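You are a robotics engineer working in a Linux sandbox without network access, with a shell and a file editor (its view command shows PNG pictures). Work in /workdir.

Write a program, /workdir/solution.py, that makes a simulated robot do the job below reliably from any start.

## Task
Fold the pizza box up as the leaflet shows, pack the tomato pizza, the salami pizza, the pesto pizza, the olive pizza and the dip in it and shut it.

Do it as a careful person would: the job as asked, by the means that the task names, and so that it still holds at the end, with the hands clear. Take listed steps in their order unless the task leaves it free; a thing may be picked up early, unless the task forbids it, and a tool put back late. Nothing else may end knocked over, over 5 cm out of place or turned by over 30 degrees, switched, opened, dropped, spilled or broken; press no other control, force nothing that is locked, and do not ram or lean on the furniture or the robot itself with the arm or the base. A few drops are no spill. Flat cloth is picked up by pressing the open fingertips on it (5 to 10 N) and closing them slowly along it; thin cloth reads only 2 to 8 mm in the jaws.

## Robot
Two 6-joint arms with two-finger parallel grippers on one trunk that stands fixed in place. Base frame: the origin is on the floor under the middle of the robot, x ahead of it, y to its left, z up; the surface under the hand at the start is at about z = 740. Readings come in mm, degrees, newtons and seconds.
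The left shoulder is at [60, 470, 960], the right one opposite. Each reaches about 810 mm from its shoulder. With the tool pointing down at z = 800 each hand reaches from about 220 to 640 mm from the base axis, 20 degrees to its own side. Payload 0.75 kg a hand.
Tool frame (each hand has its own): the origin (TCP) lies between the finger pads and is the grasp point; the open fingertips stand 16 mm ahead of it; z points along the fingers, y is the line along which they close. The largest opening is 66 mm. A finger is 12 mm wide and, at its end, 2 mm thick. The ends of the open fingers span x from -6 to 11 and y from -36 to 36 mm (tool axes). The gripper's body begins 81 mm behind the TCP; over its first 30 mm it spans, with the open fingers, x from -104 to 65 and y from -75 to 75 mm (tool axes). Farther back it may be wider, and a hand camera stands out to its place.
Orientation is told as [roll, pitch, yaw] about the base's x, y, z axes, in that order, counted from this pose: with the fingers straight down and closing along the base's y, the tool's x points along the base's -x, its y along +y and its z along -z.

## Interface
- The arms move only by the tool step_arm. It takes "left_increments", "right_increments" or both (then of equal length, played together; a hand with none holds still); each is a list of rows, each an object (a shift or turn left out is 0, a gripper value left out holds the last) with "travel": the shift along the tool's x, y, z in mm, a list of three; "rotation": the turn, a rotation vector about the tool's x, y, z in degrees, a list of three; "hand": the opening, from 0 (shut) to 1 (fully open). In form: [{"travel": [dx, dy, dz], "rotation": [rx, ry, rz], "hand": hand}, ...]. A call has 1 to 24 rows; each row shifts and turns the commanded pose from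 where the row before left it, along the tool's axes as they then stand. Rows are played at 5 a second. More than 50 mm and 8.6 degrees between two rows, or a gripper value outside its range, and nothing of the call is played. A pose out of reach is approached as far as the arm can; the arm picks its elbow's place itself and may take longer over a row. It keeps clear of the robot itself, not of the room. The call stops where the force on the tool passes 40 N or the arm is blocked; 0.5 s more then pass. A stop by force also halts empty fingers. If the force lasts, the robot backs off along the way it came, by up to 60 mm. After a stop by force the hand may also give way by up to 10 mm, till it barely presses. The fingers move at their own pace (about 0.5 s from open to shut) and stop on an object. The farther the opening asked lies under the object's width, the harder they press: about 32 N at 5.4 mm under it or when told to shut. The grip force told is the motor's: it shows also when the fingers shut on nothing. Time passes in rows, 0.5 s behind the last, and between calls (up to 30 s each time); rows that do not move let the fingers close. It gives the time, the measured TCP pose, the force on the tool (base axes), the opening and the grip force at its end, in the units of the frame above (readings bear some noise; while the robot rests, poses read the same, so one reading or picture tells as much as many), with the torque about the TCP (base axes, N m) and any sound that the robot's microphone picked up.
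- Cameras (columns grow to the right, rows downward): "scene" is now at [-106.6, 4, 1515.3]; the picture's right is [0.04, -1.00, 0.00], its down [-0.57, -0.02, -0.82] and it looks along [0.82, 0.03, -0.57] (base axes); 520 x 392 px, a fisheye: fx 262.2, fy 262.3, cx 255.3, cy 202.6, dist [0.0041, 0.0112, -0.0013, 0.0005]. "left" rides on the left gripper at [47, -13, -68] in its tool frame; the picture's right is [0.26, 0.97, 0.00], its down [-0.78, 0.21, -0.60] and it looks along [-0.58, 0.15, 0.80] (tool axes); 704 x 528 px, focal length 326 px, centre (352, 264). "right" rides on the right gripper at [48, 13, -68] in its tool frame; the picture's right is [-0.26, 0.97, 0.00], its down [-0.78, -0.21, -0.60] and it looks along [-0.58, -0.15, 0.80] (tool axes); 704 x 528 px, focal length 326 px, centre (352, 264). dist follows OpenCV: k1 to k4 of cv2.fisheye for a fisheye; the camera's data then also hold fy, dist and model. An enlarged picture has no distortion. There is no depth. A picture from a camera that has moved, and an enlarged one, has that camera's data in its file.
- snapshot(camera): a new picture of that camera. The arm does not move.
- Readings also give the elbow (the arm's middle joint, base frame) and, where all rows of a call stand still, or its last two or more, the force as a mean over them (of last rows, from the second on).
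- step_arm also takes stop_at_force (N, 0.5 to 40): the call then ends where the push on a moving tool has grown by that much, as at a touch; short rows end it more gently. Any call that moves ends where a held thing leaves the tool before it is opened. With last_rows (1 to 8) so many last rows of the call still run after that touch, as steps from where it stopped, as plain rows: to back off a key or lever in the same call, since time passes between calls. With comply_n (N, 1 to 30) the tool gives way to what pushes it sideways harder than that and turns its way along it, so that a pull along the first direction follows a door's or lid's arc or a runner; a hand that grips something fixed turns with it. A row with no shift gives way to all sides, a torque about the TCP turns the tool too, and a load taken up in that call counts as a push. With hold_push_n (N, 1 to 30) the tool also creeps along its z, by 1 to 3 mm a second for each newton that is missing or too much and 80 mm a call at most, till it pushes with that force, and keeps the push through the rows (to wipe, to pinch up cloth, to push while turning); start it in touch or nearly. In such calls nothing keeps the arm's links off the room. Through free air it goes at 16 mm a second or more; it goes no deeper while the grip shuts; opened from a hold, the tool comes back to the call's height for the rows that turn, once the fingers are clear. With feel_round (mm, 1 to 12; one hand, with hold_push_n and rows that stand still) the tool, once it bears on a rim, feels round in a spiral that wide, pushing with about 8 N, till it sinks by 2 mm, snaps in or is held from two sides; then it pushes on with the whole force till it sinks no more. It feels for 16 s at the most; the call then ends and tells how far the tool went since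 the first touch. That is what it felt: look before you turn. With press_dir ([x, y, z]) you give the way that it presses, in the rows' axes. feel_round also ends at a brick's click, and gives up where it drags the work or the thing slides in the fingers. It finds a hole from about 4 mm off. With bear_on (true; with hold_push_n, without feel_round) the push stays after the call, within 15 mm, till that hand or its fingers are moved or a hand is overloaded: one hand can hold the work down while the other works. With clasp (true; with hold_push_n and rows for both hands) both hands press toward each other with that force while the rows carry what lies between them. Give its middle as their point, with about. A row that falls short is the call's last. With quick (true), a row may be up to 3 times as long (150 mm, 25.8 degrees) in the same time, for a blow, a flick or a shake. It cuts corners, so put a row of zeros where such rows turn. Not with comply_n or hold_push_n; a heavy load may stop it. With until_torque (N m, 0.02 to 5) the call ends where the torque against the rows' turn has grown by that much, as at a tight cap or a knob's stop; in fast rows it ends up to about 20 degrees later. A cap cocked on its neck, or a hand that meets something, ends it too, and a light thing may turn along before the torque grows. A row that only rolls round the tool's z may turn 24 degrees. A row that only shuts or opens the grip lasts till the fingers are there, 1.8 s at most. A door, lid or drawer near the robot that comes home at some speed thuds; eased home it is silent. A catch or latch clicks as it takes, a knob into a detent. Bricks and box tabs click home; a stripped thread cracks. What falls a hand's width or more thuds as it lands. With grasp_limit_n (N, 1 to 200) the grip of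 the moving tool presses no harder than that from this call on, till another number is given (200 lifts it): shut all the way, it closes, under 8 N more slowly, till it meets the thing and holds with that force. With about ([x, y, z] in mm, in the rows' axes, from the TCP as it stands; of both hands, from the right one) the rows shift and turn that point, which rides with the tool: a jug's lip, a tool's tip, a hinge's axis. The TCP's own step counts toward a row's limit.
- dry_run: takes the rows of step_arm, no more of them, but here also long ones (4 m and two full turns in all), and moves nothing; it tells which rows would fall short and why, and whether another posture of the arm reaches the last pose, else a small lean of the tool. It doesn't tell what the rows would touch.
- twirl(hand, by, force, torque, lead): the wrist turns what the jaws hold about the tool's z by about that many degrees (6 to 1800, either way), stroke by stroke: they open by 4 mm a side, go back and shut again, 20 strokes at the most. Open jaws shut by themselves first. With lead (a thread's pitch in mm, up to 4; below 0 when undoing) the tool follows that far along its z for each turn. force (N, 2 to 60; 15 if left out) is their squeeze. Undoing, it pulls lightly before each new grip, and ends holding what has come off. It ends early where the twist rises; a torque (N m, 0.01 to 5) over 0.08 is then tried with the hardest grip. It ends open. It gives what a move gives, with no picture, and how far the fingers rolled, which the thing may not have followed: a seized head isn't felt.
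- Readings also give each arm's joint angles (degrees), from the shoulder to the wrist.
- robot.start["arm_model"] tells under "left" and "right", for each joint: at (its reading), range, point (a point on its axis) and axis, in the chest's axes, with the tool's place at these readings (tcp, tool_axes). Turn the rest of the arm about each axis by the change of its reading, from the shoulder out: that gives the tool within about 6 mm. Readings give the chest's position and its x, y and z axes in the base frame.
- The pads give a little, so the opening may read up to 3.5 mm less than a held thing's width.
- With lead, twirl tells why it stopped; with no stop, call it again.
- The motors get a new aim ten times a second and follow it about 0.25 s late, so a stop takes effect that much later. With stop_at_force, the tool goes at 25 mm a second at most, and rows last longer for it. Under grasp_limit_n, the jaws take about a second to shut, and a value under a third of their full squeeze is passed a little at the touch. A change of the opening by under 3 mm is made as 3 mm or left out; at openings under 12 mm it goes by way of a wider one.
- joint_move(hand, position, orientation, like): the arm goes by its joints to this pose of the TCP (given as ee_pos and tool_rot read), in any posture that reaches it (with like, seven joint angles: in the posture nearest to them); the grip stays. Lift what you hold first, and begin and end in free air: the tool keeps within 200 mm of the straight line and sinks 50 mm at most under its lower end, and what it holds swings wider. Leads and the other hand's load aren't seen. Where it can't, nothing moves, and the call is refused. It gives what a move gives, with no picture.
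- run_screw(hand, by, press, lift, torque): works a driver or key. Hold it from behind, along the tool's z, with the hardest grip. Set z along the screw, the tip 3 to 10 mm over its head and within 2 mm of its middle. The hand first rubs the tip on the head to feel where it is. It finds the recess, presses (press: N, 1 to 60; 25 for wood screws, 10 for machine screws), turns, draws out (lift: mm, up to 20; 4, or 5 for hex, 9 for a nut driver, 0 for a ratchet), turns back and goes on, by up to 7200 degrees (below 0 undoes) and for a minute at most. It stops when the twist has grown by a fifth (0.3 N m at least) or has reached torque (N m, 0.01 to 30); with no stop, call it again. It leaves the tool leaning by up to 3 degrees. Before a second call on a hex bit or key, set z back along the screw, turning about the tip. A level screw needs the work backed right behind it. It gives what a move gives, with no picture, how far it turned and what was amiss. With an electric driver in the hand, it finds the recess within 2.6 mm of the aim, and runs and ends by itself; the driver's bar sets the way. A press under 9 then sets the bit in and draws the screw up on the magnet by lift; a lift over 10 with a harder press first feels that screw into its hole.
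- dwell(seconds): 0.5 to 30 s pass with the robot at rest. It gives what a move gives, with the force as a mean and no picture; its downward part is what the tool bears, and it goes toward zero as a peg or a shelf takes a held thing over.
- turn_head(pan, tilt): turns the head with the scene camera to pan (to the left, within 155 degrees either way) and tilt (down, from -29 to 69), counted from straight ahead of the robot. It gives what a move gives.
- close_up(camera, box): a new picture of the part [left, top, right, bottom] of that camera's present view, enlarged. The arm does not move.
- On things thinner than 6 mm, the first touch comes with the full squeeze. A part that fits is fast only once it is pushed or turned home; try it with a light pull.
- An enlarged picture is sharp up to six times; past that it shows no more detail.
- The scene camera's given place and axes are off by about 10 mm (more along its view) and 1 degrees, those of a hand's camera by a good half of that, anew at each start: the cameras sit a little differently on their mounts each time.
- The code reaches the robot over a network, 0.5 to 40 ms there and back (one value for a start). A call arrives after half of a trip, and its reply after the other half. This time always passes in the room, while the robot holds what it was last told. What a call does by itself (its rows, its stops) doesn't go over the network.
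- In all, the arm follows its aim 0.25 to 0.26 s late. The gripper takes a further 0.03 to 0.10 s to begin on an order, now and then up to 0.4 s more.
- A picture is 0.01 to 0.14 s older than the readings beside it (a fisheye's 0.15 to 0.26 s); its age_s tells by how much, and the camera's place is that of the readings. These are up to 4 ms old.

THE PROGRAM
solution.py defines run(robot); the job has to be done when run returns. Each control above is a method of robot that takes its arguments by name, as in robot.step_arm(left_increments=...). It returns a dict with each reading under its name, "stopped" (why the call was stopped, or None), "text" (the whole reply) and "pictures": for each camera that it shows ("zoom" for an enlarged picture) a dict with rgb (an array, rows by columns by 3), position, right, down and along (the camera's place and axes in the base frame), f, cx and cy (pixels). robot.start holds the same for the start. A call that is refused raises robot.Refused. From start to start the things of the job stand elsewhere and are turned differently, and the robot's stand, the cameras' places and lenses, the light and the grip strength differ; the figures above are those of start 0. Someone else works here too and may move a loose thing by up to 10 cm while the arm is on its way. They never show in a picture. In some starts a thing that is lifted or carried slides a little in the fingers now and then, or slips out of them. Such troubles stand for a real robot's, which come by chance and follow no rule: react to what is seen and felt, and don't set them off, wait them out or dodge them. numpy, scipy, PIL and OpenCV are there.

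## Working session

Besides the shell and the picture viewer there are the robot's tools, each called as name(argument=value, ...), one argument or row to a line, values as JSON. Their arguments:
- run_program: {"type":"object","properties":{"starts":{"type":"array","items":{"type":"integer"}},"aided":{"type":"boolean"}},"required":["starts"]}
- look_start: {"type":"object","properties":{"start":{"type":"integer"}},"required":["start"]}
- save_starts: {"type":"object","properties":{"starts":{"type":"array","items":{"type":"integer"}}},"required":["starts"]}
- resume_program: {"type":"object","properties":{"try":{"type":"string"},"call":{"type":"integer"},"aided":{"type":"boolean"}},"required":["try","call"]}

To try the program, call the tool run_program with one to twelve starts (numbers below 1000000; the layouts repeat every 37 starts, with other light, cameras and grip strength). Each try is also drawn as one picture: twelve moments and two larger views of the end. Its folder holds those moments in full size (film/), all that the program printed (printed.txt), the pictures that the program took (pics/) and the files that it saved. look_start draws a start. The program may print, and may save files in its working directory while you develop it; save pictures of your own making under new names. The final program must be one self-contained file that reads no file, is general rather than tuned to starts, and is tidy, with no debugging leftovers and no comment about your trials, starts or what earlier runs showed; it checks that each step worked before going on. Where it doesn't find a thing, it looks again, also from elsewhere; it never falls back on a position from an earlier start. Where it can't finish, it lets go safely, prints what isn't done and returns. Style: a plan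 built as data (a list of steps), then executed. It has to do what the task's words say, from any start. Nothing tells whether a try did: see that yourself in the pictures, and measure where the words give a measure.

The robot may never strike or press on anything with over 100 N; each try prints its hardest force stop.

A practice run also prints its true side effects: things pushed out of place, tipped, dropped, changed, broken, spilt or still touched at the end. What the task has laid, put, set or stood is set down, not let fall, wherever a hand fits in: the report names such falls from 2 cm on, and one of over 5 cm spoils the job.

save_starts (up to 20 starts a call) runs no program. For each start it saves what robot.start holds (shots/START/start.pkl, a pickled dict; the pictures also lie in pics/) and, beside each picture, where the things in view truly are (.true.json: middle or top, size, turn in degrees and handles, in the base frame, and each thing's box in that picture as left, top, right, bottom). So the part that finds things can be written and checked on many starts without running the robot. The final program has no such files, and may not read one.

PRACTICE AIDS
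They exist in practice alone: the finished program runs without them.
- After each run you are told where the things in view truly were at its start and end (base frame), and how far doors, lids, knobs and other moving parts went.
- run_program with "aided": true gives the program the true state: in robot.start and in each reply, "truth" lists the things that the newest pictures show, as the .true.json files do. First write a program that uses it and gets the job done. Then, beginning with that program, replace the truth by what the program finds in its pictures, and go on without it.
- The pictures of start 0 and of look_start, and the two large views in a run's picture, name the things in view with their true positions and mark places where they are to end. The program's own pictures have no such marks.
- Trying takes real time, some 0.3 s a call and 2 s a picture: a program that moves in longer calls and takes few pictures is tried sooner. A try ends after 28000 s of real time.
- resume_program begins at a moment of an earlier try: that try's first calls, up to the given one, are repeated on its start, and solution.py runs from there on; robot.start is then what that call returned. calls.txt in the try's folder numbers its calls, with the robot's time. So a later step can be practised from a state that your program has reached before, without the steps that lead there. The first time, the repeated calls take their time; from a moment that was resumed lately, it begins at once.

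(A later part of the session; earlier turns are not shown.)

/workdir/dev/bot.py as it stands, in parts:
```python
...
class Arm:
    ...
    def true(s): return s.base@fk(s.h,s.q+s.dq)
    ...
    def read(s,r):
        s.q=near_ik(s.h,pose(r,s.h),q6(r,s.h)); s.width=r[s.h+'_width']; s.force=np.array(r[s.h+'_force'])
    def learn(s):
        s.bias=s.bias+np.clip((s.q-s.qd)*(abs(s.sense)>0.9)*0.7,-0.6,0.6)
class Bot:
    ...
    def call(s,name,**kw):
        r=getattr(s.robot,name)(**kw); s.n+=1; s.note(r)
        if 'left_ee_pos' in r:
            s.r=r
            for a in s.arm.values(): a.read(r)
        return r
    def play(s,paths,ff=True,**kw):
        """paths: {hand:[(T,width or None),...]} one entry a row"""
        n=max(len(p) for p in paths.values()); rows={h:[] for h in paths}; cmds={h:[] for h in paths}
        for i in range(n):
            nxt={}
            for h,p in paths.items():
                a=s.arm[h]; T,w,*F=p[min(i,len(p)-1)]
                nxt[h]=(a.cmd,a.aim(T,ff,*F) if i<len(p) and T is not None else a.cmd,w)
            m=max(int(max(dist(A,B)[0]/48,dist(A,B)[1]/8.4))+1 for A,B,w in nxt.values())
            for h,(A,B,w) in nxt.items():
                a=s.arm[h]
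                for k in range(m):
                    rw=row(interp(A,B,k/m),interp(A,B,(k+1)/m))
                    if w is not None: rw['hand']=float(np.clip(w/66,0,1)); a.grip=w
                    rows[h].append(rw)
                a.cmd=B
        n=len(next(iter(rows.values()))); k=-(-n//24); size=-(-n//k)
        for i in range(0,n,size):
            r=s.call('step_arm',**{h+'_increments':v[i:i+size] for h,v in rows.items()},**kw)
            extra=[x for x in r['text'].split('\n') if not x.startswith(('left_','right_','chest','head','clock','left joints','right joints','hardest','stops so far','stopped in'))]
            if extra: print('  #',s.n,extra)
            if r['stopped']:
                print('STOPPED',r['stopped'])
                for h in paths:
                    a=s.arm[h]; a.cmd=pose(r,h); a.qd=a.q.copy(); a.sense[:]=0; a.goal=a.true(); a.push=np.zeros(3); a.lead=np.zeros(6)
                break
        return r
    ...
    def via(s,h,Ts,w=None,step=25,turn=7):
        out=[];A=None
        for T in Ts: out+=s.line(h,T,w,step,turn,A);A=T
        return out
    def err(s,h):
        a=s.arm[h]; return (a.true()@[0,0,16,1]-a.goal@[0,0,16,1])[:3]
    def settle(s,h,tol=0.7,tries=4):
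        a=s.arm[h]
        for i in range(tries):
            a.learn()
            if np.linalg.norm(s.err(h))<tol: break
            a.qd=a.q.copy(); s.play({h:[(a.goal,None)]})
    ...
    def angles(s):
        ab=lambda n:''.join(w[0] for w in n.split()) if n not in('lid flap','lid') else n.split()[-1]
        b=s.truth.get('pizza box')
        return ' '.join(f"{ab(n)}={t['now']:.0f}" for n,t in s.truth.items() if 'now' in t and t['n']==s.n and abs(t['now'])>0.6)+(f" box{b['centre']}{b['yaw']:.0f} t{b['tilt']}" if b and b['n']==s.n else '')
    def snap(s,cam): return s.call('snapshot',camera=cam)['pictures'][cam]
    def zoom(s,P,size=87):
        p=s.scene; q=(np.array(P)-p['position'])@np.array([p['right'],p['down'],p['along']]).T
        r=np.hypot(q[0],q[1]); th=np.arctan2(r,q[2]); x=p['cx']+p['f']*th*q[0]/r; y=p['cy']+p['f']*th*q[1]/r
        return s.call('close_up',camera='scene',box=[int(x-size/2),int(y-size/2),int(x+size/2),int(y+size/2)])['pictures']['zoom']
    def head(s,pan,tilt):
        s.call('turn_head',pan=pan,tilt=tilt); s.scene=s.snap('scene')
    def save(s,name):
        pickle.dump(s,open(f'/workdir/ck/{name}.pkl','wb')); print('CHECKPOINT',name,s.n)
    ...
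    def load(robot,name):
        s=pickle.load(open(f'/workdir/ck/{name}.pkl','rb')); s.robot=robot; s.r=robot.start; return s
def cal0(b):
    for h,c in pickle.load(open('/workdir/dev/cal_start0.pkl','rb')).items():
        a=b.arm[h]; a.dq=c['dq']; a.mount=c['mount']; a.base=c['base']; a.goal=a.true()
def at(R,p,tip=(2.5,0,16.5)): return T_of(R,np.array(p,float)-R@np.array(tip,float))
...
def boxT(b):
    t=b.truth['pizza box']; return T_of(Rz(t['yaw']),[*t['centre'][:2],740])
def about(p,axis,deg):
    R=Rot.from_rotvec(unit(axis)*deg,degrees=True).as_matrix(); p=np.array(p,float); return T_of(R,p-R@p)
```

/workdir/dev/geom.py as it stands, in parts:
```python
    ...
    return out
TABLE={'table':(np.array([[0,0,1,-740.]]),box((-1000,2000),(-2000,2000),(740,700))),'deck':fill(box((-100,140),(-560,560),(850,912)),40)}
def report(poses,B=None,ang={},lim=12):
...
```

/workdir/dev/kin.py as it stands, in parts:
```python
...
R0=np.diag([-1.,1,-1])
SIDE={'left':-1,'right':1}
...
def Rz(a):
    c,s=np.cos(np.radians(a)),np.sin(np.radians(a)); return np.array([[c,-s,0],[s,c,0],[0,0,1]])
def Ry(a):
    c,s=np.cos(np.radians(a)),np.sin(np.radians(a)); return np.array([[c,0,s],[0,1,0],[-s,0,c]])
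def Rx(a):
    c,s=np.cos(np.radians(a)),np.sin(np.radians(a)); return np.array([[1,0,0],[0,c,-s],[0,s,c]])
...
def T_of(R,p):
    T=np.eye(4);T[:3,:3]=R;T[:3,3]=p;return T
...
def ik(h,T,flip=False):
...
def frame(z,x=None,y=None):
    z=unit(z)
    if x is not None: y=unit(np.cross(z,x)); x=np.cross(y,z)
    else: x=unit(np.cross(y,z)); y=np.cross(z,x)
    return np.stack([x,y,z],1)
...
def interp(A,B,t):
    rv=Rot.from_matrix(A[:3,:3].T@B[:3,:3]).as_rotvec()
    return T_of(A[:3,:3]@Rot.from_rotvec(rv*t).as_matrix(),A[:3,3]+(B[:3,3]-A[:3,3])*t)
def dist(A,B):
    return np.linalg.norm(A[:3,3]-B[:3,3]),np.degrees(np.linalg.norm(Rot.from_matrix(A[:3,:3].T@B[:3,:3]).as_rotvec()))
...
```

View /workdir/m.png

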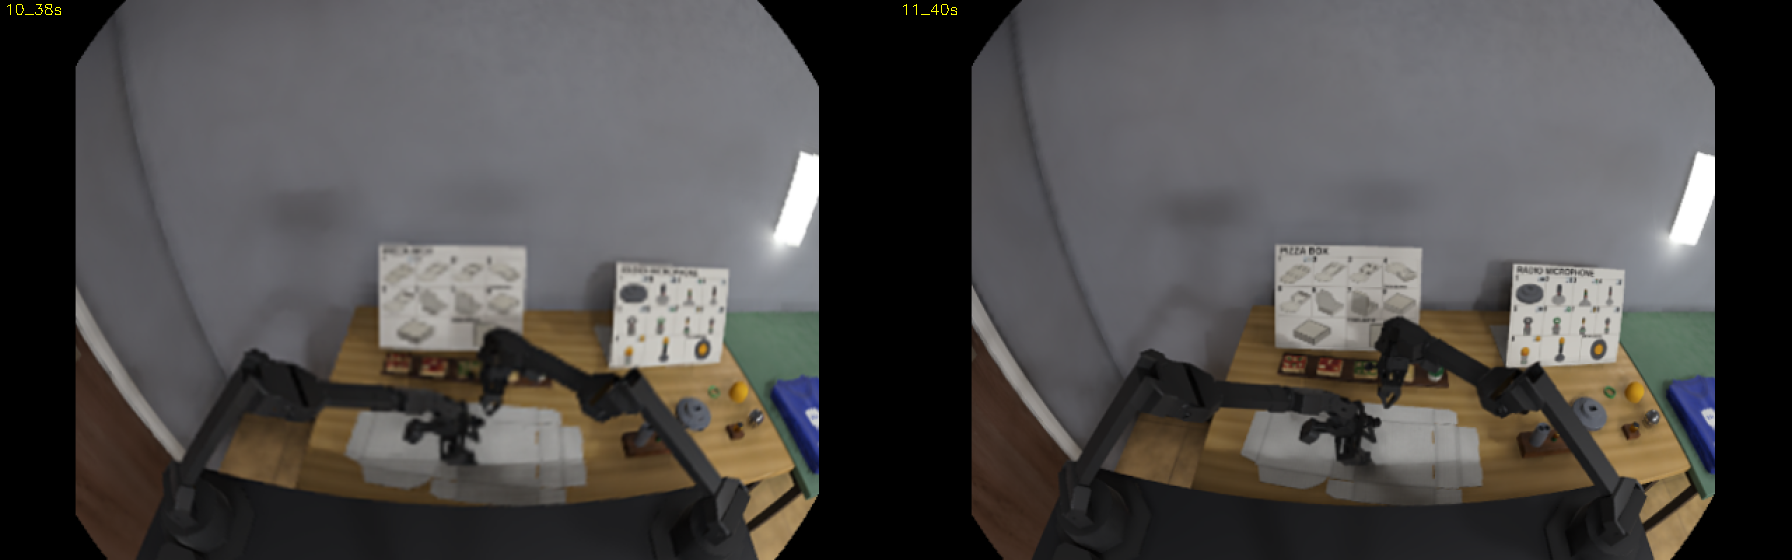

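```bash
cd /workdir && cat > dev/ops.py <<'E'
from bot import *
Z=np.zeros(3); I3=np.eye(3)
def P3(T,p): return (T@np.r_[p,1.])[:3]
def up(T,dz): return T_of(I3,[0,0,dz])@T
def low_x(R): return 2.5+5*np.clip(-R[2,0]*8,-1,1)
def st(b,tag,*hs):
    print(b.n,tag,*[f"{h[0]}:e{b.err(h)} F{b.arm[h].force} w{b.arm[h].width}" for h in hs],b.angles())
def free(b,h,Ts,w=None,tol=None,**kw):
    if not isinstance(Ts,list): Ts=[Ts]
    b.play({h:[(T,w,Z) for T,_ in b.via(h,Ts,**kw)]})
    if tol: b.settle(h,tol)
    else: b.arm[h].learn()
def drag(b,h,B,G,p=(0,-20)):
    R=Rx(12*SIDE[h])@frame([0,0,-1],y=[1,0,0]); L=at(R,[*p,3],(low_x(R),0,16.5))
    free(b,h,[up(B@L,50),up(B@L,6)],66)
    F=[0,0,-9]; n=int(dist(B,G)[0]/20+dist(B,G)[1]/4)+2
    b.play({h:[(B@L,None,Z),(B@L,None,F)]+[(interp(B,G,(i+1)/n)@L,None,F) for i in range(n)]}); st(b,'drag',h)
    free(b,h,up(b.arm[h].true(),50))
def pry(b,h,E,ys=1,be=0,press=20,sq=12,top=32,w0=64,w1=52,t0=6,t1=1.5,gap=3):
    """E: origin at the foot of the free edge, x outward, z up"""
    def T(t,w,x,z):
        R=Ry(t)@Rx(be)@frame([0,0,-1],y=[ys,0,0]); return E@at(R,[x,0,z],(low_x(R),ys*w/2,16.5))
    tilt=lambda:ys*-np.degrees(np.arcsin(b.arm[h].true()[2,1]))
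    free(b,h,T(t0,w0,gap+1,40),w0); free(b,h,T(t0,w0,gap+1,5),tol=1,step=12)
    b.snap(h)
    b.play({h:[(T(t0,w0,gap+1,z),None,[0,0,-f]) for z,f in((2,0),(0,1),(0,3))]+[(T(t0,w0,x,0),None,[0,0,-3]) for x in (gap-2,-2)]},grasp_limit_n=sq); st(b,f'touch {tilt():.1f}',h)
    n=4
    b.play({h:[(T(t0,w0,-1,0),None,[0,0,-press*.6])]+[(T(t0+(t1-t0)*i/n,w0+(w1-w0)*i/n,-1,0),w0+(w1-w0)*i/n,[0,0,-press]) for i in range(1,n+1)]}); st(b,f'bite {tilt():.1f} g{b.r[h+"_grasp_force"]}',h)
    w=b.arm[h].width; T0=b.arm[h].true(); A=P3(T0,[low_x(T0),-ys*w/2,16.5]); ax=E[:3,1]
    for ths in ([2,4,7,10],list(range(14,top+1,6))):
        b.play({h:[(about(A,-ax,th)@T0,w-6,[0,0,-press]) for th in ths]}); st(b,f'roll {tilt():.1f} g{b.r[h+"_grasp_force"]}',h)
        if b.arm[h].width<w-4.5: return False
    return True
E
cat > solution.py <<'E'
import sys
sys.path.insert(0,'/workdir/dev')
from ops import *
def run(robot):
    b=Bot(robot); cal0(b); b.verbose=False
    b.head(0,55)
    free(b,'left',T_of(R0,[300,330,1000]))
    B=T_of(Rz(-4.34),[361.1,-109.6,740]); G=T_of(I3,[320,-40,740])
    drag(b,'right',B,G); b.snap('right'); st(b,'dragged'); b.save('drag')
    for i in range(4):
        B=boxT(b)
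        ok=pry(b,'right',B@T_of(I3,[136.5,-50,0]),be=10)
        b.snap('right')
        if ok: break
        free(b,'right',up(b.arm['right'].true(),40))
    b.save('a')
    b.play({'right':[(None,66)]*4}); st(b,'open','right')
    free(b,'right',up(b.arm['right'].true(),40)); st(b,'up','right')
    b.call('dwell',seconds=10); st(b,'wait'); b.snap('right')
E
```

```text
(no output)
```

run_program(
  starts=[0],
  aided=true,
)

```text
start 0: the program ran to its end; ended at 67 s after 56 calls; force stops 0; side effects: none; picture: runs/022_start0/film.png
truly, at the start (base frame, mm): pizza box middle [361.0, -110.0, 741.0], turned -4.0 degrees; tomato pizza middle [613.0, 162.0, 759.0], turned -91.0 degrees; pizza box inside top [361.0, -108.0, 743.0], turned -4.0 degrees; salami pizza middle [606.0, 64.0, 759.0], turned -96.0 degrees; pesto pizza middle [599.0, -34.0, 759.0], turned -92.0 degrees; olive pizza middle [592.0, -131.0, 759.0], turned -97.0 degrees; dip middle [586.0, -222.0, 763.0], turned -94.0 degrees; pizza box lid middle [378.0, 118.0, 741.0], turned to 0.0 degrees (shut 90.0, open 0.0); pizza box left lid wing middle [277.0, 129.0, 741.0], turned to 0.0 degrees (shut 90.0, open 0.0); pizza box front wall middle [352.0, -226.0, 741.0], turned to -0.0 degrees (shut 90.0, open 0.0); pizza box left side middle [250.0, -101.0, 741.0], turned to 0.0 degrees (shut 90.0, open 0.0); pizza box back wall middle [370.0, 7.0, 741.0], turned to -0.0 degrees (shut 90.0, open 0.0); pizza box left front ear middle [241.0, -218.0, 741.0], turned to -0.0 degrees (shut 90.0, open 0.0); pizza box wall top middle [350.0, -254.0, 741.0], turned to -0.0 degrees (shut 90.0, open 0.0); pizza box left back ear middle [259.0, 15.0, 741.0], turned to 0.0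 degrees (shut 90.0, open 0.0); pizza box lid flap middle [387.0, 225.0, 741.0], turned to 0.0 degrees (shut 90.0, open 0.0)
truly, at the end (base frame, mm): pizza box middle [279.0, -65.0, 742.0], turned -12.0 degrees; tomato pizza middle [613.0, 162.0, 759.0], turned -91.0 degrees; pizza box inside top [279.0, -63.0, 743.0], turned -12.0 degrees; salami pizza middle [606.0, 64.0, 759.0], turned -96.0 degrees; pesto pizza middle [599.0, -34.0, 759.0], turned -92.0 degrees; olive pizza middle [592.0, -131.0, 759.0], turned -97.0 degrees; pizza box right side middle [388.0, -87.0, 742.0], turned to 0.9 degrees (shut 90.0, open 0.0); pizza box right front ear middle [364.0, -202.0, 742.0], turned to 0.2 degrees (shut 90.0, open 0.0); pizza box front wall middle [255.0, -179.0, 742.0], turned to 0.0 degrees (shut 90.0, open 0.0); pizza box wall top middle [250.0, -207.0, 742.0], turned to 0.0 degrees (shut 90.0, open 0.0); pizza box right back ear middle [411.0, 27.0, 742.0], turned to 0.1 degrees (shut 90.0, open 0.0); pizza box inner wall middle [244.0, -234.0, 742.0], turned to 0.0 degrees (shut 90.0, open 0.0); pizza box back wall middle [302.0, 50.0, 741.0], turned to -0.0 degrees (shut 90.0, open 0.0); pizza box left side middle [169.0, -42.0, 742.0], turned to 0.1 degrees (shut 90.0, open 0.0); pizza box left front ear middle [146.0, -157.0, 742.0], turned to 0.0 degrees (shut 90.0, open 0.0); serving board middle [607.0, -28.0, 745.0], turned -94.0 degrees
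truly, parts that move: pizza box lid turns from 90 (shut) to 0 (open) degrees: 0 at the start, 0 to 0 on the way, 0 at the end; pizza box left lid wing turns from 90 (shut) to 0 (open) degrees: 0 at the start, 0 to 0 on the way, 0 at the end; pizza box front wall turns from 90 (shut) to 0 (open) degrees: -0 at the start, -0 to 0.1 on the way, 0 at the end; pizza box left side turns from 90 (shut) to 0 (open) degrees: 0 at the start, 0 to 0.1 on the way, 0.1 at the end; pizza box back wall turns from 90 (shut) to 0 (open) degrees: -0 at the start, -0 to -0 on the way, -0 at the end; pizza box left front ear turns from 90 (shut) to 0 (open) degrees: -0 at the start, -0 to -0 on the way, 0 at the end; pizza box wall top turns from 90 (shut) to 0 (open) degrees: -0 at the start, -0 to -0 on the way, 0 at the end; pizza box left back ear turns from 90 (shut) to 0 (open) degrees: 0 at the start, 0 to 0.1 on the way, 0.1 at the end
5 drag r:e[ 8.5 -7.7  0.3] F[ 1.  -8.2 17.8] w65.7  box[335.0, -51.0, 741.0]-4 t0
7 dragged  box[333.0, -50.0, 742.0]-4 t0
CHECKPOINT drag 7
11 touch 5.8 r:e[ 3.7 -0.7  0.9] F[8.2 3.2 1.4] w66.0  box[333.0, -50.0, 742.0]-4 t0
12 bite 1.8 g12.0 r:e[-1.6 -2.3  1.6] F[ 5.6  3.4 17.7] w55.5 rs=1 box[333.0, -50.0, 741.0]-4 t0
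13 roll -7.7 g11.8 r:e[-2.1 -2.4 -0. ] F[ 6.6  5.3 16.5] w53.6 rs=11 box[331.0, -51.0, 741.0]-5 t0
  # 14 ['right hand out of reach, approached as far as the arm can: row 4 (row 4: joint 6 at its end (1 is at the shoulder); short by 3.0 mm and 4.0 degrees)']
14 roll -25.5 g0.0 r:e[-3.6 -2.7 -2.8] F[ 0.5  3.3 19.5] w48.4  box[330.0, -51.0, 742.0]-5 t0
24 touch 7.2 r:e[-1.1  0.1  4.5] F[ 4.3  2.3 -1.1] w64.6  box[327.0, -54.0, 742.0]-6 t0
25 bite 2.9 g1.1 r:e[-6.6 -2.2  3.9] F[ 6.5  4.6 11.9] w52.0  box[323.0, -54.0, 742.0]-6 t0
26 roll -3.8 g0.1 r:e[-11.5  -7.6  -4.4] F[6.2 3.4 7. ] w45.4  box[313.0, -57.0, 742.0]-8 t0
36 touch 6.0 r:e[ 1.8 -1.   1. ] F[5.3 1.6 0.3] w64.4  box[312.0, -58.0, 741.0]-8 t0
37 bite 2.6 g7.3 r:e[-9.6 -3.3  1.2] F[ 3.   1.5 18.2] w53.7  box[304.0, -57.0, 742.0]-9 t0
38 roll -5.2 g0.0 r:e[-9.2 -5.2 -1.2] F[ 8.   3.1 10.2] w47.1 rs=1 box[295.0, -60.0, 742.0]-10 t0
48 touch 5.6 r:e[ 3.8 -1.7  0.8] F[5.6 2.8 1.7] w64.4 rs=1 box[292.0, -61.0, 742.0]-10 t0
49 bite 1.9 g3.1 r:e[-3.8 -4.6  1.6] F[ 6.1  2.8 15.9] w53.2 rs=1 box[289.0, -61.0, 742.0]-11 t0
50 roll -6.0 g0.1 r:e[-8.2 -4.7 -1.2] F[ 8.1  3.3 11.9] w46.1 rs=1 box[281.0, -64.0, 742.0]-11 t0
CHECKPOINT a 52
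53 open r:e[-1.2  0.2  0.5] F[ 1.1  1.7 -1.5] w66.0 rs=1 box[279.0, -65.0, 742.0]-12 t0
54 up r:e[ 3.1  2.1 -0. ] F[-0.4  0.  -2.5] w66.0 rs=1 box[279.0, -65.0, 742.0]-12 t0
55 wait rs=1 box[279.0, -65.0, 742.0]-12 t0
```

```bash
cd /workdir && python3 - <<'E'
s=open('/workdir/dev/bot.py').read()
s=s.replace("if r['stopped']:\n                print('STOPPED',r['stopped'])","if r['stopped'] or 'out of reach' in r['text']:\n                print('STOPPED',r['stopped'])")
open('/workdir/dev/bot.py','w').write(s)
s=open('/workdir/dev/ops.py').read()
s=s.replace("for ths in ([2,4,7,10],list(range(14,top+1,6))):","for ths in steps:").replace("gap=3):","gap=3,steps=([2,4,7,10],[14,20,26,32])):")
open('/workdir/dev/ops.py','w').write(s)
E
cat > solution.py <<'E'
import sys
sys.path.insert(0,'/workdir/dev')
from ops import *
def run(robot):
    b=Bot(robot); cal0(b); b.verbose=False
    free(b,'left',T_of(R0,[300,330,1000])); b.snap('right')
    for sq in (5,10,15):
        B=boxT(b)
        ok=pry(b,'right',B@T_of(Rz(180),[-136.5,-50,0]),ys=-1,sq=sq,press=max(15,sq+10),steps=[[2,4],[6,8],[10,12],[14,16],[18,20],[24],[28],[32],[36],[40],[45]])
        b.snap('right')
        if ok: break
        free(b,'right',up(b.arm['right'].true(),40))
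    b.save('a')
    b.play({'right':[(None,66)]*4}); st(b,'open','right')
    free(b,'right',up(b.arm['right'].true(),40)); st(b,'up','right')
    b.call('dwell',seconds=10); st(b,'wait'); b.snap('right')
E
```

```text
(no output)
```

run_program(
  starts=[0],
  aided=true,
)

```text
start 0: the program ran to its end; ended at 35 s after 30 calls; force stops 0; side effects: none; picture: runs/023_start0/film.png
truly, at the start (base frame, mm): pizza box middle [361.0, -110.0, 741.0], turned -4.0 degrees; tomato pizza middle [613.0, 162.0, 759.0], turned -91.0 degrees; pizza box inside top [361.0, -108.0, 743.0], turned -4.0 degrees; salami pizza middle [606.0, 64.0, 759.0], turned -96.0 degrees; pesto pizza middle [599.0, -34.0, 759.0], turned -92.0 degrees; olive pizza middle [592.0, -131.0, 759.0], turned -97.0 degrees; dip middle [586.0, -222.0, 763.0], turned -94.0 degrees; pizza box lid middle [378.0, 118.0, 741.0], turned to 0.0 degrees (shut 90.0, open 0.0); pizza box left lid wing middle [277.0, 129.0, 741.0], turned to 0.0 degrees (shut 90.0, open 0.0); pizza box front wall middle [352.0, -226.0, 741.0], turned to -0.0 degrees (shut 90.0, open 0.0); pizza box left side middle [250.0, -101.0, 741.0], turned to 0.0 degrees (shut 90.0, open 0.0); pizza box back wall middle [370.0, 7.0, 741.0], turned to -0.0 degrees (shut 90.0, open 0.0); pizza box left front ear middle [241.0, -218.0, 741.0], turned to -0.0 degrees (shut 90.0, open 0.0); pizza box wall top middle [350.0, -254.0, 741.0], turned to -0.0 degrees (shut 90.0, open 0.0); pizza box left back ear middle [259.0, 15.0, 741.0], turned to 0.0 degrees (shut 90.0, open 0.0); pizza box lid flap middle [387.0, 225.0, 741.0], turned to 0.0 degrees (shut 90.0, open 0.0)
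truly, at the end (base frame, mm): pizza box middle [361.0, -110.0, 741.0], turned -4.0 degrees; tomato pizza middle [613.0, 162.0, 759.0], turned -91.0 degrees; pizza box inside top [361.0, -108.0, 743.0], turned -4.0 degrees; salami pizza middle [606.0, 64.0, 759.0], turned -96.0 degrees; pesto pizza middle [599.0, -34.0, 759.0], turned -92.0 degrees; olive pizza middle [592.0, -131.0, 759.0], turned -97.0 degrees; dip middle [586.0, -222.0, 763.0], turned -94.0 degrees; pizza box left side middle [250.0, -101.0, 741.0], turned to 0.0 degrees (shut 90.0, open 0.0); pizza box left front ear middle [241.0, -218.0, 741.0], turned to -0.0 degrees (shut 90.0, open 0.0); pizza box front wall middle [352.0, -226.0, 741.0], turned to -0.0 degrees (shut 90.0, open 0.0); pizza box wall top middle [350.0, -254.0, 741.0], turned to -0.0 degrees (shut 90.0, open 0.0); pizza box inner wall middle [348.0, -282.0, 741.0], turned to 0.0 degrees (shut 90.0, open 0.0); pizza box left back ear middle [259.0, 15.0, 741.0], turned to 0.0 degrees (shut 90.0, open 0.0); pizza box back wall middle [370.0, 7.0, 741.0], turned to -0.0 degrees (shut 90.0, open 0.0); pizza box right side middle [472.0, -118.0, 741.0], turned to 0.0 degrees (shut 90.0, open 0.0); pizza box right front ear middle [463.0, -235.0, 741.0], turned to -0.0 degrees (shut 90.0, open 0.0)
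truly, parts that move: pizza box lid turns from 90 (shut) to 0 (open) degrees: 0 at the start, 0 to 0 on the way, 0 at the end; pizza box left lid wing turns from 90 (shut) to 0 (open) degrees: 0 at the start, 0 to 0 on the way, 0 at the end; pizza box front wall turns from 90 (shut) to 0 (open) degrees: -0 at the start, -0 to -0 on the way, -0 at the end; pizza box left side turns from 90 (shut) to 0 (open) degrees: 0 at the start, 0 to 0 on the way, 0 at the end; pizza box back wall turns from 90 (shut) to 0 (open) degrees: -0 at the start, -0 to -0 on the way, -0 at the end; pizza box left front ear turns from 90 (shut) to 0 (open) degrees: -0 at the start, -0 to -0 on the way, -0 at the end; pizza box wall top turns from 90 (shut) to 0 (open) degrees: -0 at the start, -0 to -0 on the way, -0 at the end; pizza box left back ear turns from 90 (shut) to 0 (open) degrees: 0 at the start, 0 to 0 on the way, 0 at the end
 row 1 (row 1: the arm would meet the robot's body; short by 26.0 mm and 2.0 degrees)"]
STOPPED None
7 bite 6.3 g0.1 r:e[0. 0. 0.] F[ 0.8 -0.1  1.2] w66.0  box[361.0, -110.0, 741.0]-4 t0
  # 8 ["right hand out of reach, approached as far as the arm can: row 1 (row 1: the arm would meet the robot's body; short by 21.0 mm and 5.0 degrees)"]
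STOPPED None
8 roll 6.1 g0.0 r:e[0. 0. 0.] F[0.  0.7 0.4] w59.0  box[361.0, -110.0, 741.0]-4 t0
  # 12 ["right hand out of reach, approached as far as the arm can: row 3 (row 3: the arm would meet the robot's body; short by 9.0 mm and 0.0 degrees)"]
STOPPED None
  # 14 ["right hand out of reach, approached as far as the arm can: row 1 (row 1: the arm would meet the robot's body; short by 12.0 mm and 0.0 degrees)"]
STOPPED None
14 touch 5.7 r:e[0. 0. 0.] F[0.2 0.1 1.9] w64.0  box[361.0, -110.0, 741.0]-4 t0
  # 15 ["right hand out of reach, approached as far as the arm can: row 1 (row 1: the arm would meet the robot's body; short by 23.0 mm and 1.0 degrees)"]
STOPPED None
15 bite 5.7 g0.0 r:e[0. 0. 0.] F[-0.4  0.7  0.3] w64.0  box[361.0, -110.0, 741.0]-4 t0
  # 16 ["right hand out of reach, approached as far as the arm can: row 1 (row 1: the arm would meet the robot's body; short by 19.0 mm and 5.0 degrees)"]
STOPPED None
16 roll 5.8 g0.0 r:e[0. 0. 0.] F[-0.6 -0.1  1.4] w58.0  box[361.0, -110.0, 741.0]-4 t0
  # 20 ["right hand out of reach, approached as far as the arm can: row 3 (row 3: the arm would meet the robot's body; short by 9.0 mm and 0.0 degrees)"]
STOPPED None
  # 22 ["right hand out of reach, approached as far as the arm can: row 1 (row 1: the arm would meet the robot's body; short by 11.0 mm and 1.0 degrees)"]
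STOPPED None
22 touch 6.0 r:e[0. 0. 0.] F[0.9 0.3 2.5] w64.0  box[361.0, -110.0, 741.0]-4 t0
  # 23 ["right hand out of reach, approached as far as the arm can: row 1 (row 1: the arm would meet the robot's body; short by 25.0 mm and 2.0 degrees)"]
STOPPED None
23 bite 6.0 g0.0 r:e[0. 0. 0.] F[0.6 0.1 2.7] w64.0  box[361.0, -110.0, 741.0]-4 t0
  # 24 ["right hand out of reach, approached as far as the arm can: row 1 (row 1: the arm would meet the robot's body; short by 23.0 mm and 5.0 degrees)"]
STOPPED None
24 roll 5.9 g0.0 r:e[0. 0. 0.] F[0.3 0.3 0.4] w56.9  box[361.0, -110.0, 741.0]-4 t0
CHECKPOINT a 26
27 open r:e[1.  1.7 2.5] F[-0.4  1.3 -1.8] w66.0  box[361.0, -110.0, 741.0]-4 t0
28 up r:e[-0.5 -0.5 -0.6] F[-0.3 -0.8 -2.8] w66.0  box[361.0, -110.0, 741.0]-4 t0
29 wait  box[361.0, -110.0, 741.0]-4 t0
```

```bash
cd /workdir && cat > solution.py <<'E'
import sys,re
sys.path.insert(0,'/workdir/dev')
from ops import *
def run(robot):
    b=Bot(robot); b.verbose=False
    free(b,'left',T_of(R0,[300,400,1000]))
    a=b.arm['right']; first=True; out=[]
    oris={'R0':R0,'y+x':frame([0,0,-1],y=[1,0,0]),'y-x':frame([0,0,-1],y=[-1,0,0]),'y-x,lean+20':Ry(20)@frame([0,0,-1],y=[-1,0,0]),'y+x,lean+20':Ry(20)@frame([0,0,-1],y=[1,0,0]),'y+x,lean-20':Ry(-20)@frame([0,0,-1],y=[1,0,0]),'y+x,side40':Rx(40)@frame([0,0,-1],y=[1,0,0]),'R0,lean-20':Ry(-20)@R0}
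    for n,R in oris.items():
        for z in (757,800,860):
            res=[]
            for y in (-50,-150,-250,-350):
                A=T_of(R,[380,y,z]); Ts=[A]+[T_of(R,[x,y,z]) for x in range(330,100,-10)]
                rows=[row(p,q) for p,q in zip([a.cmd]+Ts,Ts)]
                t=robot.dry_run(right_increments=rows)['text']
                if first: print(t); first=False
                m=re.search(r'row (\d+): ([^;]*); short by ([\d.]+)',t)
                res.append(f"{Ts[int(m[1])-1][0,3]+float(m[3]):.0f}({m[2][-8:]})" if m else 'ok')
            print(n,z,res)
E
```

```text
(no output)
```

run_program(
  starts=[0],
  aided=true,
)

```text
start 0: the program ran to its end; ended at 5 s after 97 calls; force stops 0; side effects: none; picture: runs/024_start0/film.png
truly, at the start (base frame, mm): pizza box middle [361.0, -110.0, 741.0], turned -4.0 degrees; tomato pizza middle [613.0, 162.0, 759.0], turned -91.0 degrees; pizza box inside top [361.0, -108.0, 743.0], turned -4.0 degrees; salami pizza middle [606.0, 64.0, 759.0], turned -96.0 degrees; pesto pizza middle [599.0, -34.0, 759.0], turned -92.0 degrees; olive pizza middle [592.0, -131.0, 759.0], turned -97.0 degrees; dip middle [586.0, -222.0, 763.0], turned -94.0 degrees; pizza box lid middle [378.0, 118.0, 741.0], turned to 0.0 degrees (shut 90.0, open 0.0); pizza box left lid wing middle [277.0, 129.0, 741.0], turned to 0.0 degrees (shut 90.0, open 0.0); pizza box front wall middle [352.0, -226.0, 741.0], turned to -0.0 degrees (shut 90.0, open 0.0); pizza box left side middle [250.0, -101.0, 741.0], turned to 0.0 degrees (shut 90.0, open 0.0); pizza box back wall middle [370.0, 7.0, 741.0], turned to -0.0 degrees (shut 90.0, open 0.0); pizza box left front ear middle [241.0, -218.0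, 741.0], turned to -0.0 degrees (shut 90.0, open 0.0); pizza box wall top middle [350.0, -254.0, 741.0], turned to -0.0 degrees (shut 90.0, open 0.0); pizza box left back ear middle [259.0, 15.0, 741.0], turned to 0.0 degrees (shut 90.0, open 0.0); pizza box lid flap middle [387.0, 225.0, 741.0], turned to 0.0 degrees (shut 90.0, open 0.0)
truly, at the end (base frame, mm): pizza box middle [361.0, -110.0, 741.0], turned -4.0 degrees; tomato pizza middle [613.0, 162.0, 759.0], turned -91.0 degrees; pizza box inside top [361.0, -108.0, 743.0], turned -4.0 degrees; salami pizza middle [606.0, 64.0, 759.0], turned -96.0 degrees; pesto pizza middle [599.0, -34.0, 759.0], turned -92.0 degrees; olive pizza middle [592.0, -131.0, 759.0], turned -97.0 degrees; dip middle [586.0, -222.0, 763.0], turned -94.0 degrees; pizza box front wall middle [352.0, -226.0, 741.0], turned to -0.0 degrees (shut 90.0, open 0.0); pizza box lid flap middle [387.0, 225.0, 741.0], turned to 0.0 degrees (shut 90.0, open 0.0); pizza box left side middle [250.0, -101.0, 741.0], turned to 0.0 degrees (shut 90.0, open 0.0); pizza box left front ear middle [241.0, -218.0, 741.0], turned to -0.0 degrees (shut 90.0, open 0.0); pizza box wall top middle [350.0, -254.0, 741.0], turned to -0.0 degrees (shut 90.0, open 0.0); pizza box inner wall middle [348.0, -282.0, 741.0], turned to 0.0 degrees (shut 90.0, open 0.0); pizza box right side middle [472.0, -118.0, 741.0], turned to 0.0 degrees (shut 90.0, open 0.0); pizza box right front ear middle [463.0, -235.0, 741.0], turned to -0.0 degrees (shut 90.0, open 0.0); pizza box back wall middle [370.0, 7.0, 741.0], turned to -0.0 degrees (shut 90.0, open 0.0)
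truly, parts that move: pizza box lid turns from 90 (shut) to 0 (open) degrees: 0 at the start, 0 to 0 on the way, 0 at the end; pizza box left lid wing turns from 90 (shut) to 0 (open) degrees: 0 at the start, 0 to 0 on the way, 0 at the end; pizza box front wall turns from 90 (shut) to 0 (open) degrees: -0 at the start, -0 to -0 on the way, -0 at the end; pizza box left side turns from 90 (shut) to 0 (open) degrees: 0 at the start, 0 to 0 on the way, 0 at the end; pizza box back wall turns from 90 (shut) to 0 (open) degrees: -0 at the start, -0 to -0 on the way, -0 at the end; pizza box left front ear turns from 90 (shut) to 0 (open) degrees: -0 at the start, -0 to -0 on the way, -0 at the end; pizza box wall top turns from 90 (shut) to 0 (open) degrees: -0 at the start, -0 to -0 on the way, -0 at the end; pizza box left back ear turns from 90 (shut) to 0 (open) degrees: 0 at the start, 0 to 0 on the way, 0 at the end
right hand would fall short: row 13, 14, 15, 16, 17, 18, 19, 20, 21, 22, 23, 24 (row 13: the arm would meet the robot's body; short by 11.0 mm and 0.0 degrees; no clear posture reaches the last pose from here)
R0 757 ["231(t's body)", "232(t's body)", "234(t's body)", "234(t's body)"]
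R0 800 ["192(t's body)", "194(t's body)", "194(t's body)", "194(t's body)"]
R0 860 ['ok', 'ok', 'ok', "162(t's body)"]
y+x 757 ["235(t's body)", "249(t's body)", "250(t's body)", "251(t's body)"]
y+x 800 ["229(t's body)", "230(t's body)", "230(t's body)", "232(t's body)"]
y+x 860 ['ok', 'ok', 'ok', "134(t's body)"]
y-x 757 ["236(t's body)", "249(t's body)", "250(t's body)", "250(t's body)"]
y-x 800 ["229(t's body)", "230(t's body)", "230(t's body)", "232(t's body)"]
y-x 860 ['ok', 'ok', 'ok', 'ok']
y-x,lean+20 757 ["217(t's body)", "217(t's body)", "217(t's body)", "217(t's body)"]
y-x,lean+20 800 ["216(t's body)", "216(t's body)", "216(t's body)", "216(t's body)"]
y-x,lean+20 860 ['ok', 'ok', 'ok', "147(t's body)"]
y+x,lean+20 757 ["217(t's body)", "217(t's body)", "217(t's body)", "217(t's body)"]
y+x,lean+20 800 ["215(t's body)", "216(t's body)", "216(t's body)", "216(t's body)"]
y+x,lean+20 860 ['ok', 'ok', 'ok', "146(t's body)"]
y+x,lean-20 757 ['312(houlder))', '332(houlder))', '351(houlder))', '367(houlder))']
y+x,lean-20 800 ['290(houlder))', '301(houlder))', '301(houlder))', '279(houlder))']
y+x,lean-20 860 ['258(houlder))', '259(houlder))', '232(houlder))', "202(t's body)"]
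y+x,side40 757 ["250(t's body)", "250(t's body)", "250(t's body)", "251(t's body)"]
y+x,side40 800 ["235(t's body)", "235(t's body)", "235(t's body)", "240(t's body)"]
y+x,side40 860 ['ok', 'ok', "174(t's body)", "205(t's body)"]
R0,lean-20 757 ["265(t's body)", "265(t's body)", "265(t's body)", "265(t's body)"]
R0,lean-20 800 ["209(t's body)", "211(t's body)", "214(t's body)", "215(t's body)"]
R0,lean-20 860 ['ok', 'ok', 'ok', "184(t's body)"]
```

```bash
cd /workdir && sed -i "s/'deck':fill(box((-100,140),(-560,560),(850,912)),40)/'deck':fill(box((-100,174),(-560,560),(700,836)),40)/" dev/geom.py && cat > solution.py <<'E'
import sys
sys.path.insert(0,'/workdir/dev')
from ops import *
def run(robot):
    b=Bot(robot); cal0(b); b.verbose=False
    free(b,'left',T_of(R0,[300,330,1000])); b.snap('right')
    for sq in (5,10,15):
        B=boxT(b)
        ok=pry(b,'right',B@T_of(Rz(-90),[0,-196.4,0]),ys=-1,sq=sq,press=max(15,sq+10),steps=[[2,4],[6,8],[10,12],[14,16],[18,20],[24],[28],[32],[36],[40],[45]])
        b.snap('right')
        if ok: break
        free(b,'right',up(b.arm['right'].true(),40))
    b.save('a')
    b.play({'right':[(None,66)]*4}); st(b,'open','right')
    free(b,'right',up(b.arm['right'].true(),40)); st(b,'up','right')
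    b.call('dwell',seconds=10); st(b,'wait'); b.snap('right')
E
```

```text
(no output)
```

run_program(
  starts=[0],
  aided=true,
)

```text
start 0: the program ran to its end; ended at 32 s after 23 calls; force stops 1, the hardest at 47 N; side effects: supper box roll is still touched; picture: runs/025_start0/film.png
truly, at the start (base frame, mm): pizza box middle [361.0, -110.0, 741.0], turned -4.0 degrees; tomato pizza middle [613.0, 162.0, 759.0], turned -91.0 degrees; pizza box inside top [361.0, -108.0, 743.0], turned -4.0 degrees; salami pizza middle [606.0, 64.0, 759.0], turned -96.0 degrees; pesto pizza middle [599.0, -34.0, 759.0], turned -92.0 degrees; olive pizza middle [592.0, -131.0, 759.0], turned -97.0 degrees; dip middle [586.0, -222.0, 763.0], turned -94.0 degrees; pizza box lid middle [378.0, 118.0, 741.0], turned to 0.0 degrees (shut 90.0, open 0.0); pizza box left lid wing middle [277.0, 129.0, 741.0], turned to 0.0 degrees (shut 90.0, open 0.0); pizza box front wall middle [352.0, -226.0, 741.0], turned to -0.0 degrees (shut 90.0, open 0.0); pizza box left side middle [250.0, -101.0, 741.0], turned to 0.0 degrees (shut 90.0, open 0.0); pizza box back wall middle [370.0, 7.0, 741.0], turned to -0.0 degrees (shut 90.0, open 0.0); pizza box left front ear middle [241.0, -218.0, 741.0], turned to -0.0 degrees (shut 90.0, open 0.0); pizza box wall top middle [350.0, -254.0, 741.0], turned to -0.0 degrees (shut 90.0, open 0.0); pizza box left back ear middle [259.0, 15.0, 741.0], turned to 0.0 degrees (shut 90.0, open 0.0); pizza box lid flap middle [387.0, 225.0, 741.0], turned to 0.0 degrees (shut 90.0, open 0.0)
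truly, at the end (base frame, mm): pizza box middle [361.0, -112.0, 773.0], turned -4.0 degrees; tomato pizza middle [613.0, 162.0, 759.0], turned -91.0 degrees; pizza box inside top [361.0, -110.0, 774.0], turned -4.0 degrees; salami pizza middle [606.0, 64.0, 759.0], turned -96.0 degrees; pesto pizza middle [599.0, -34.0, 759.0], turned -92.0 degrees; olive pizza middle [592.0, -131.0, 759.0], turned -97.0 degrees; dip middle [586.0, -222.0, 763.0], turned -94.0 degrees; pizza box inner wall middle [347.0, -283.0, 790.0], turned to 14.4 degrees (shut 90.0, open 0.0); pizza box wall top middle [350.0, -256.0, 784.0], turned to -3.6 degrees (shut 90.0, open 0.0); pizza box front wall middle [352.0, -228.0, 782.0], turned to -1.8 degrees (shut 90.0, open 0.0); pizza box right front ear middle [463.0, -237.0, 788.0], turned to 0.0 degrees (shut 90.0, open 0.0); pizza box left front ear middle [241.0, -220.0, 778.0], turned to 0.0 degrees (shut 90.0, open 0.0); battery barrel middle [348.0, -447.0, 783.0], turned -90.0 degrees; pizza box right side middle [472.0, -120.0, 778.0], turned to -0.0 degrees (shut 90.0, open 0.0); pizza box left side middle [250.0, -103.0, 767.0], turned to 0.0 degrees (shut 90.0, open 0.0); microphone handle middle [468.0, -457.0, 792.0], turned -90.0 degrees
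truly, parts that move: pizza box lid turns from 90 (shut) to 0 (open) degrees: 0 at the start, 0 to 0 on the way, 0 at the end; pizza box left lid wing turns from 90 (shut) to 0 (open) degrees: 0 at the start, 0 to 0 on the way, 0 at the end; pizza box front wall turns from 90 (shut) to 0 (open) degrees: -0 at the start, -1.8 to -0 on the way, -1.8 at the end; pizza box left side turns from 90 (shut) to 0 (open) degrees: 0 at the start, 0 to 0 on the way, 0 at the end; pizza box back wall turns from 90 (shut) to 0 (open) degrees: -0 at the start, -0 to -0 on the way, -0 at the end; pizza box left front ear turns from 90 (shut) to 0 (open) degrees: -0 at the start, -0 to -0 on the way, 0 at the end; pizza box wall top turns from 90 (shut) to 0 (open) degrees: -0 at the start, -3.6 to 10.3 on the way, -3.6 at the end; pizza box left back ear turns from 90 (shut) to 0 (open) degrees: 0 at the start, 0 to 0 on the way, 0 at the end
6 touch 5.4 r:e[-0.4 -6.2  0.2] F[ -5.4 -12.4  15.9] w66.0  box[361.0, -110.0, 741.0]-4 t0
7 bite 1.4 g2.9 r:e[-0.2 -0.3  1.9] F[-1.9 -5.1 23.7] w52.6  box[361.0, -110.0, 742.0]-4 t0
8 roll -2.7 g5.8 r:e[-0.7 -0.4  0.4] F[-1.3 -4.2 19.8] w50.4 iw=4 box[361.0, -109.0, 742.0]-4 t0
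9 roll -6.4 g6.6 r:e[-0.8 -0.3  0.2] F[-1.  -3.  19.7] w50.4 wt=2 iw=7 box[361.0, -109.0, 742.0]-4 t0
10 roll -10.5 g5.8 r:e[-0.7 -0.4  0.3] F[-3.3 -4.5 22.9] w50.3 wt=4 iw=9 box[361.0, -109.0, 742.0]-4 t0
11 roll -14.4 g5.2 r:e[-0.8 -0.1  0. ] F[-4.9 -4.3 22.6] w50.2 wt=6 iw=11 box[361.0, -109.0, 742.0]-4 t0
12 roll -18.5 g5.1 r:e[-0.9 -0.1  0.6] F[-4.1 -4.5 22.3] w50.1 wt=8 iw=13 box[361.0, -109.0, 742.0]-4 t0
13 roll -22.4 g5.3 r:e[-0.6 -0.1  0.5] F[-4.1 -4.9 21.7] w50.1 wt=10 iw=15 box[361.0, -109.0, 742.0]-4 t0
14 roll -26.5 g3.6 r:e[-0.5 -0.1  0.5] F[-4.5 -4.2 23. ] w49.8 wt=10 iw=20 box[361.0, -109.0, 742.0]-4 t0
15 roll -30.4 g3.4 r:e[-0.7 -0.   0.4] F[-4.3 -4.  22.6] w49.7 wt=10 iw=24 box[361.0, -109.0, 742.0]-4 t0
16 roll -35.1 g7.4 r:e[-0.7  0.2  0.3] F[-6.5 -5.4 23.2] w48.8 wt=8 iw=31 box[361.0, -109.0, 742.0]-4 t0
17 roll -38.6 g5.5 r:e[-0.4 -0.1  0.2] F[-4.6 -4.8 22.2] w48.6 wt=8 iw=35 box[361.0, -109.0, 742.0]-4 t0
18 roll -43.7 g4.6 r:e[-0.2  0.3  0.1] F[-4.8 -4.8 21.6] w48.2 wt=8 iw=40 box[361.0, -109.0, 742.0]-4 t0
CHECKPOINT a 19
STOPPED stopped in row 1 (right hand): the force on the tool passed its limit at 47 N (the readings are from after the stop); the commanded pose is now the measured one
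20 open r:e[0. 0. 0.] F[1.1 0.  0.3] w60.7 wt=-1 iw=14 box[361.0, -109.0, 743.0]-4 t0
21 up r:e[-0.3  1.3 -2.6] F[ 2.   3.3 -2.2] w54.7 fw=-2 wt=-4 iw=14 box[362.0, -111.0, 772.0]-4 t6
22 wait fw=-2 wt=-4 iw=14 box[361.0, -112.0, 773.0]-4 t6
```

```bash
cd /workdir && cat > t1.py <<'E'
import sys;sys.path.insert(0,'dev')
from bot import *; from geom import *
s=pickle.load(open('shots/0/start.pkl','rb'))
for j in s['arm_model']['right']['joints'] if 'joints' in s['arm_model']['right'] else [s['arm_model']['right']]: print(j)
for be in (0,10,30):
  for lean in (0,20,30,40,50):
    R=Ry(-lean)@Rx(be)@frame([0,0,-1],y=[1,0,0]); T=at(R,[415,-100,743],(2.5,-27,16.5)); print(be,lean,ik('right',T))
E
python3 t1.py; grep -n "joint" runs/024_start0/calls.txt | head -3
```

```text
{'at': [50.44, 8.65, 0.0, 80.16, 0.03, 91.87, 50.29], 'range': [[-175.0, 175.0], [-104.0, 70.0], [0.0, 0.0], [2.0, 178.0], [-175.0, 175.0], [-105.0, 126.0], [-175.0, 175.0]], 'point': [[60.0, -470.0, -48.1], [60.0, -470.0, 0.0], [60.0, -470.0, 0.0], [126.2, -389.8, 287.6], [253.6, -235.7, 291.8], [317.2, -158.6, 293.8], [316.4, -159.5, 189.1]], 'axis': [[0.0, 0.0, 1.0], [-0.771, 0.6368, 0.0], [0.0, 0.0, 0.0], [-0.771, 0.6368, 0.0], [0.6367, 0.7708, 0.0207], [-0.771, 0.6368, 0.0004], [-0.0079, -0.0089, -0.9999]], 'slides': [False, False, False, False, False, False, False], 'tcp': [315.7, -160.3, 94.1], 'tool_axes': [[-1.0, -0.0019, 0.0071], [-0.0019, 1.0, -0.0089], [-0.0071, -0.0089, -0.9999]]}
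0 0 [ 43.9  50.1  69.3   0.   60.7 133.9]
0 20 [ 50.2  41.8  87.  -23.8  40.6 157. ]
0 30 [ 53.7  40.1  93.6 -43.6  35.7 177.4]
0 40 [  57.2   40.    98.6  -65.6   36.4 -159.5]
0 50 [  60.7   41.6  102.1  -83.3   42.3 -140.1]
10 0 [ 40.8  46.   78.5  10.   49.4 124.7]
10 20 [ 47.   38.3  95.1 -16.7  26.5 148.9]
10 30 [  50.5   36.8  101.4  -48.9   21.  -179.1]
10 40 [  54.1   36.9  106.4  -84.4   24.4 -143.3]
10 50 [  57.6   38.7  109.9 -104.5   34.2 -122.4]
30 0 [34.2 42.8 91.7 44.5 36.2 89.7]
30 20 [ 39.3  36.6 106.   72.7  12.   55.1]
30 30 [ 42.3  35.4 111.7 151.5   9.4 -26. ]
30 40 [  45.4   35.8  116.3 -172.6   20.6  -63.8]
30 50 [  48.5   37.8  119.6 -162.9   34.2  -75.1]
```

```bash
cd /workdir && ls runs/002_start0/pics runs/003_start0/pics runs/004_start0/pics | tr '\n' ' '; python3 - <<'E'
import pickle,json,glob
for f in glob.glob('/workdir/runs/00[2-6]_start0/pics/*zoom.json')[:30]:
    d=json.load(open(f)); print(f[-32:],[round(x,2) for x in d['along']],round(d['f']),end=' | ')
E
```

```text
runs/002_start0/pics: 000_left.json 000_left.png 000_right.json 000_right.png 000_scene.json 000_scene.png 002_zoom.json 002_zoom.png 003_zoom.json 003_zoom.png 004_zoom.json 004_zoom.png  runs/003_start0/pics: 000_left.json 000_left.png 000_right.json 000_right.png 000_scene.json 000_scene.png 003_scene.json 003_scene.png 004_zoom.json 004_zoom.png 005_zoom.json 005_zoom.png 006_zoom.json 006_zoom.png  runs/004_start0/pics: 000_left.json 000_left.png 000_right.json 000_right.png 000_scene.json 000_scene.png 003_right.json 003_right.png 004_zoom.json 004_zoom.png 005_zoom.json 005_zoom.png 007_zoom.json 007_zoom.png 008_zoom.json 008_zoom.png 009_zoom.json 009_zoom.png 010_zoom.json 010_zoom.png 012_right.json 012_right.png 014_right.json 014_right.png ns/002_start0/pics/003_zoom.json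 [0.57, 0.16, -0.81] 604 | ns/002_start0/pics/002_zoom.json [0.71, -0.0, -0.71] 992 | ns/002_start0/pics/004_zoom.json [0.57, -0.16, -0.8] 708 | ns/003_start0/pics/006_zoom.json [0.71, 0.0, -0.71] 1940 | ns/003_start0/pics/004_zoom.json [0.71, 0.0, -0.71] 1078 | ns/003_start0/pics/005_zoom.json [0.71, 0.0, -0.71] 574 | ns/006_start0/pics/007_zoom.json [0.53, 0.0, -0.85] 1458 | ns/006_start0/pics/012_zoom.json [0.11, -0.15, -0.98] 1147 | ns/006_start0/pics/011_zoom.json [0.11, -0.15, -0.98] 1147 | ns/006_start0/pics/008_zoom.json [0.53, 0.0, -0.85] 1329 | ns/006_start0/pics/006_zoom.json [0.53, 0.0, -0.85] 1452 | ns/006_start0/pics/019_zoom.json [0.53, 0.0, -0.85] 1167 | ns/004_start0/pics/007_zoom.json [0.8, -0.15, -0.58] 1147 | ns/004_start0/pics/010_zoom.json [0.8, -0.15, -0.58] 1147 | ns/004_start0/pics/008_zoom.json [0.8, -0.15, -0.58] 1147 | ns/004_start0/pics/004_zoom.json [0.8, -0.15, -0.58] 1147 | ns/004_start0/pics/009_zoom.json [0.8, -0.15, -0.58] 1147 | ns/004_start0/pics/005_zoom.json [0.8, -0.15, -0.58] 1147 | ns/005_start0/pics/012_zoom.json [0.71, -0.0, -0.71] 1940 | ns/005_start0/pics/013_zoom.json [0.71, -0.0, -0.71] 1940 | ns/005_start0/pics/015_zoom.json [0.71, -0.0, -0.71] 1940 | ns/005_start0/pics/011_zoom.json [0.71, -0.0, -0.71] 1940 | ns/005_start0/pics/010_zoom.json [0.71, -0.0, -0.71] 1940 | ns/005_start0/pics/014_zoom.json [0.71, -0.0, -0.71] 1940 | ns/005_start0/pics/016_zoom.json [0.71, -0.0, -0.71] 1940 | ns/005_start0/pics/009_zoom.json [0.71, -0.0, -0.71] 1940 | 
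```

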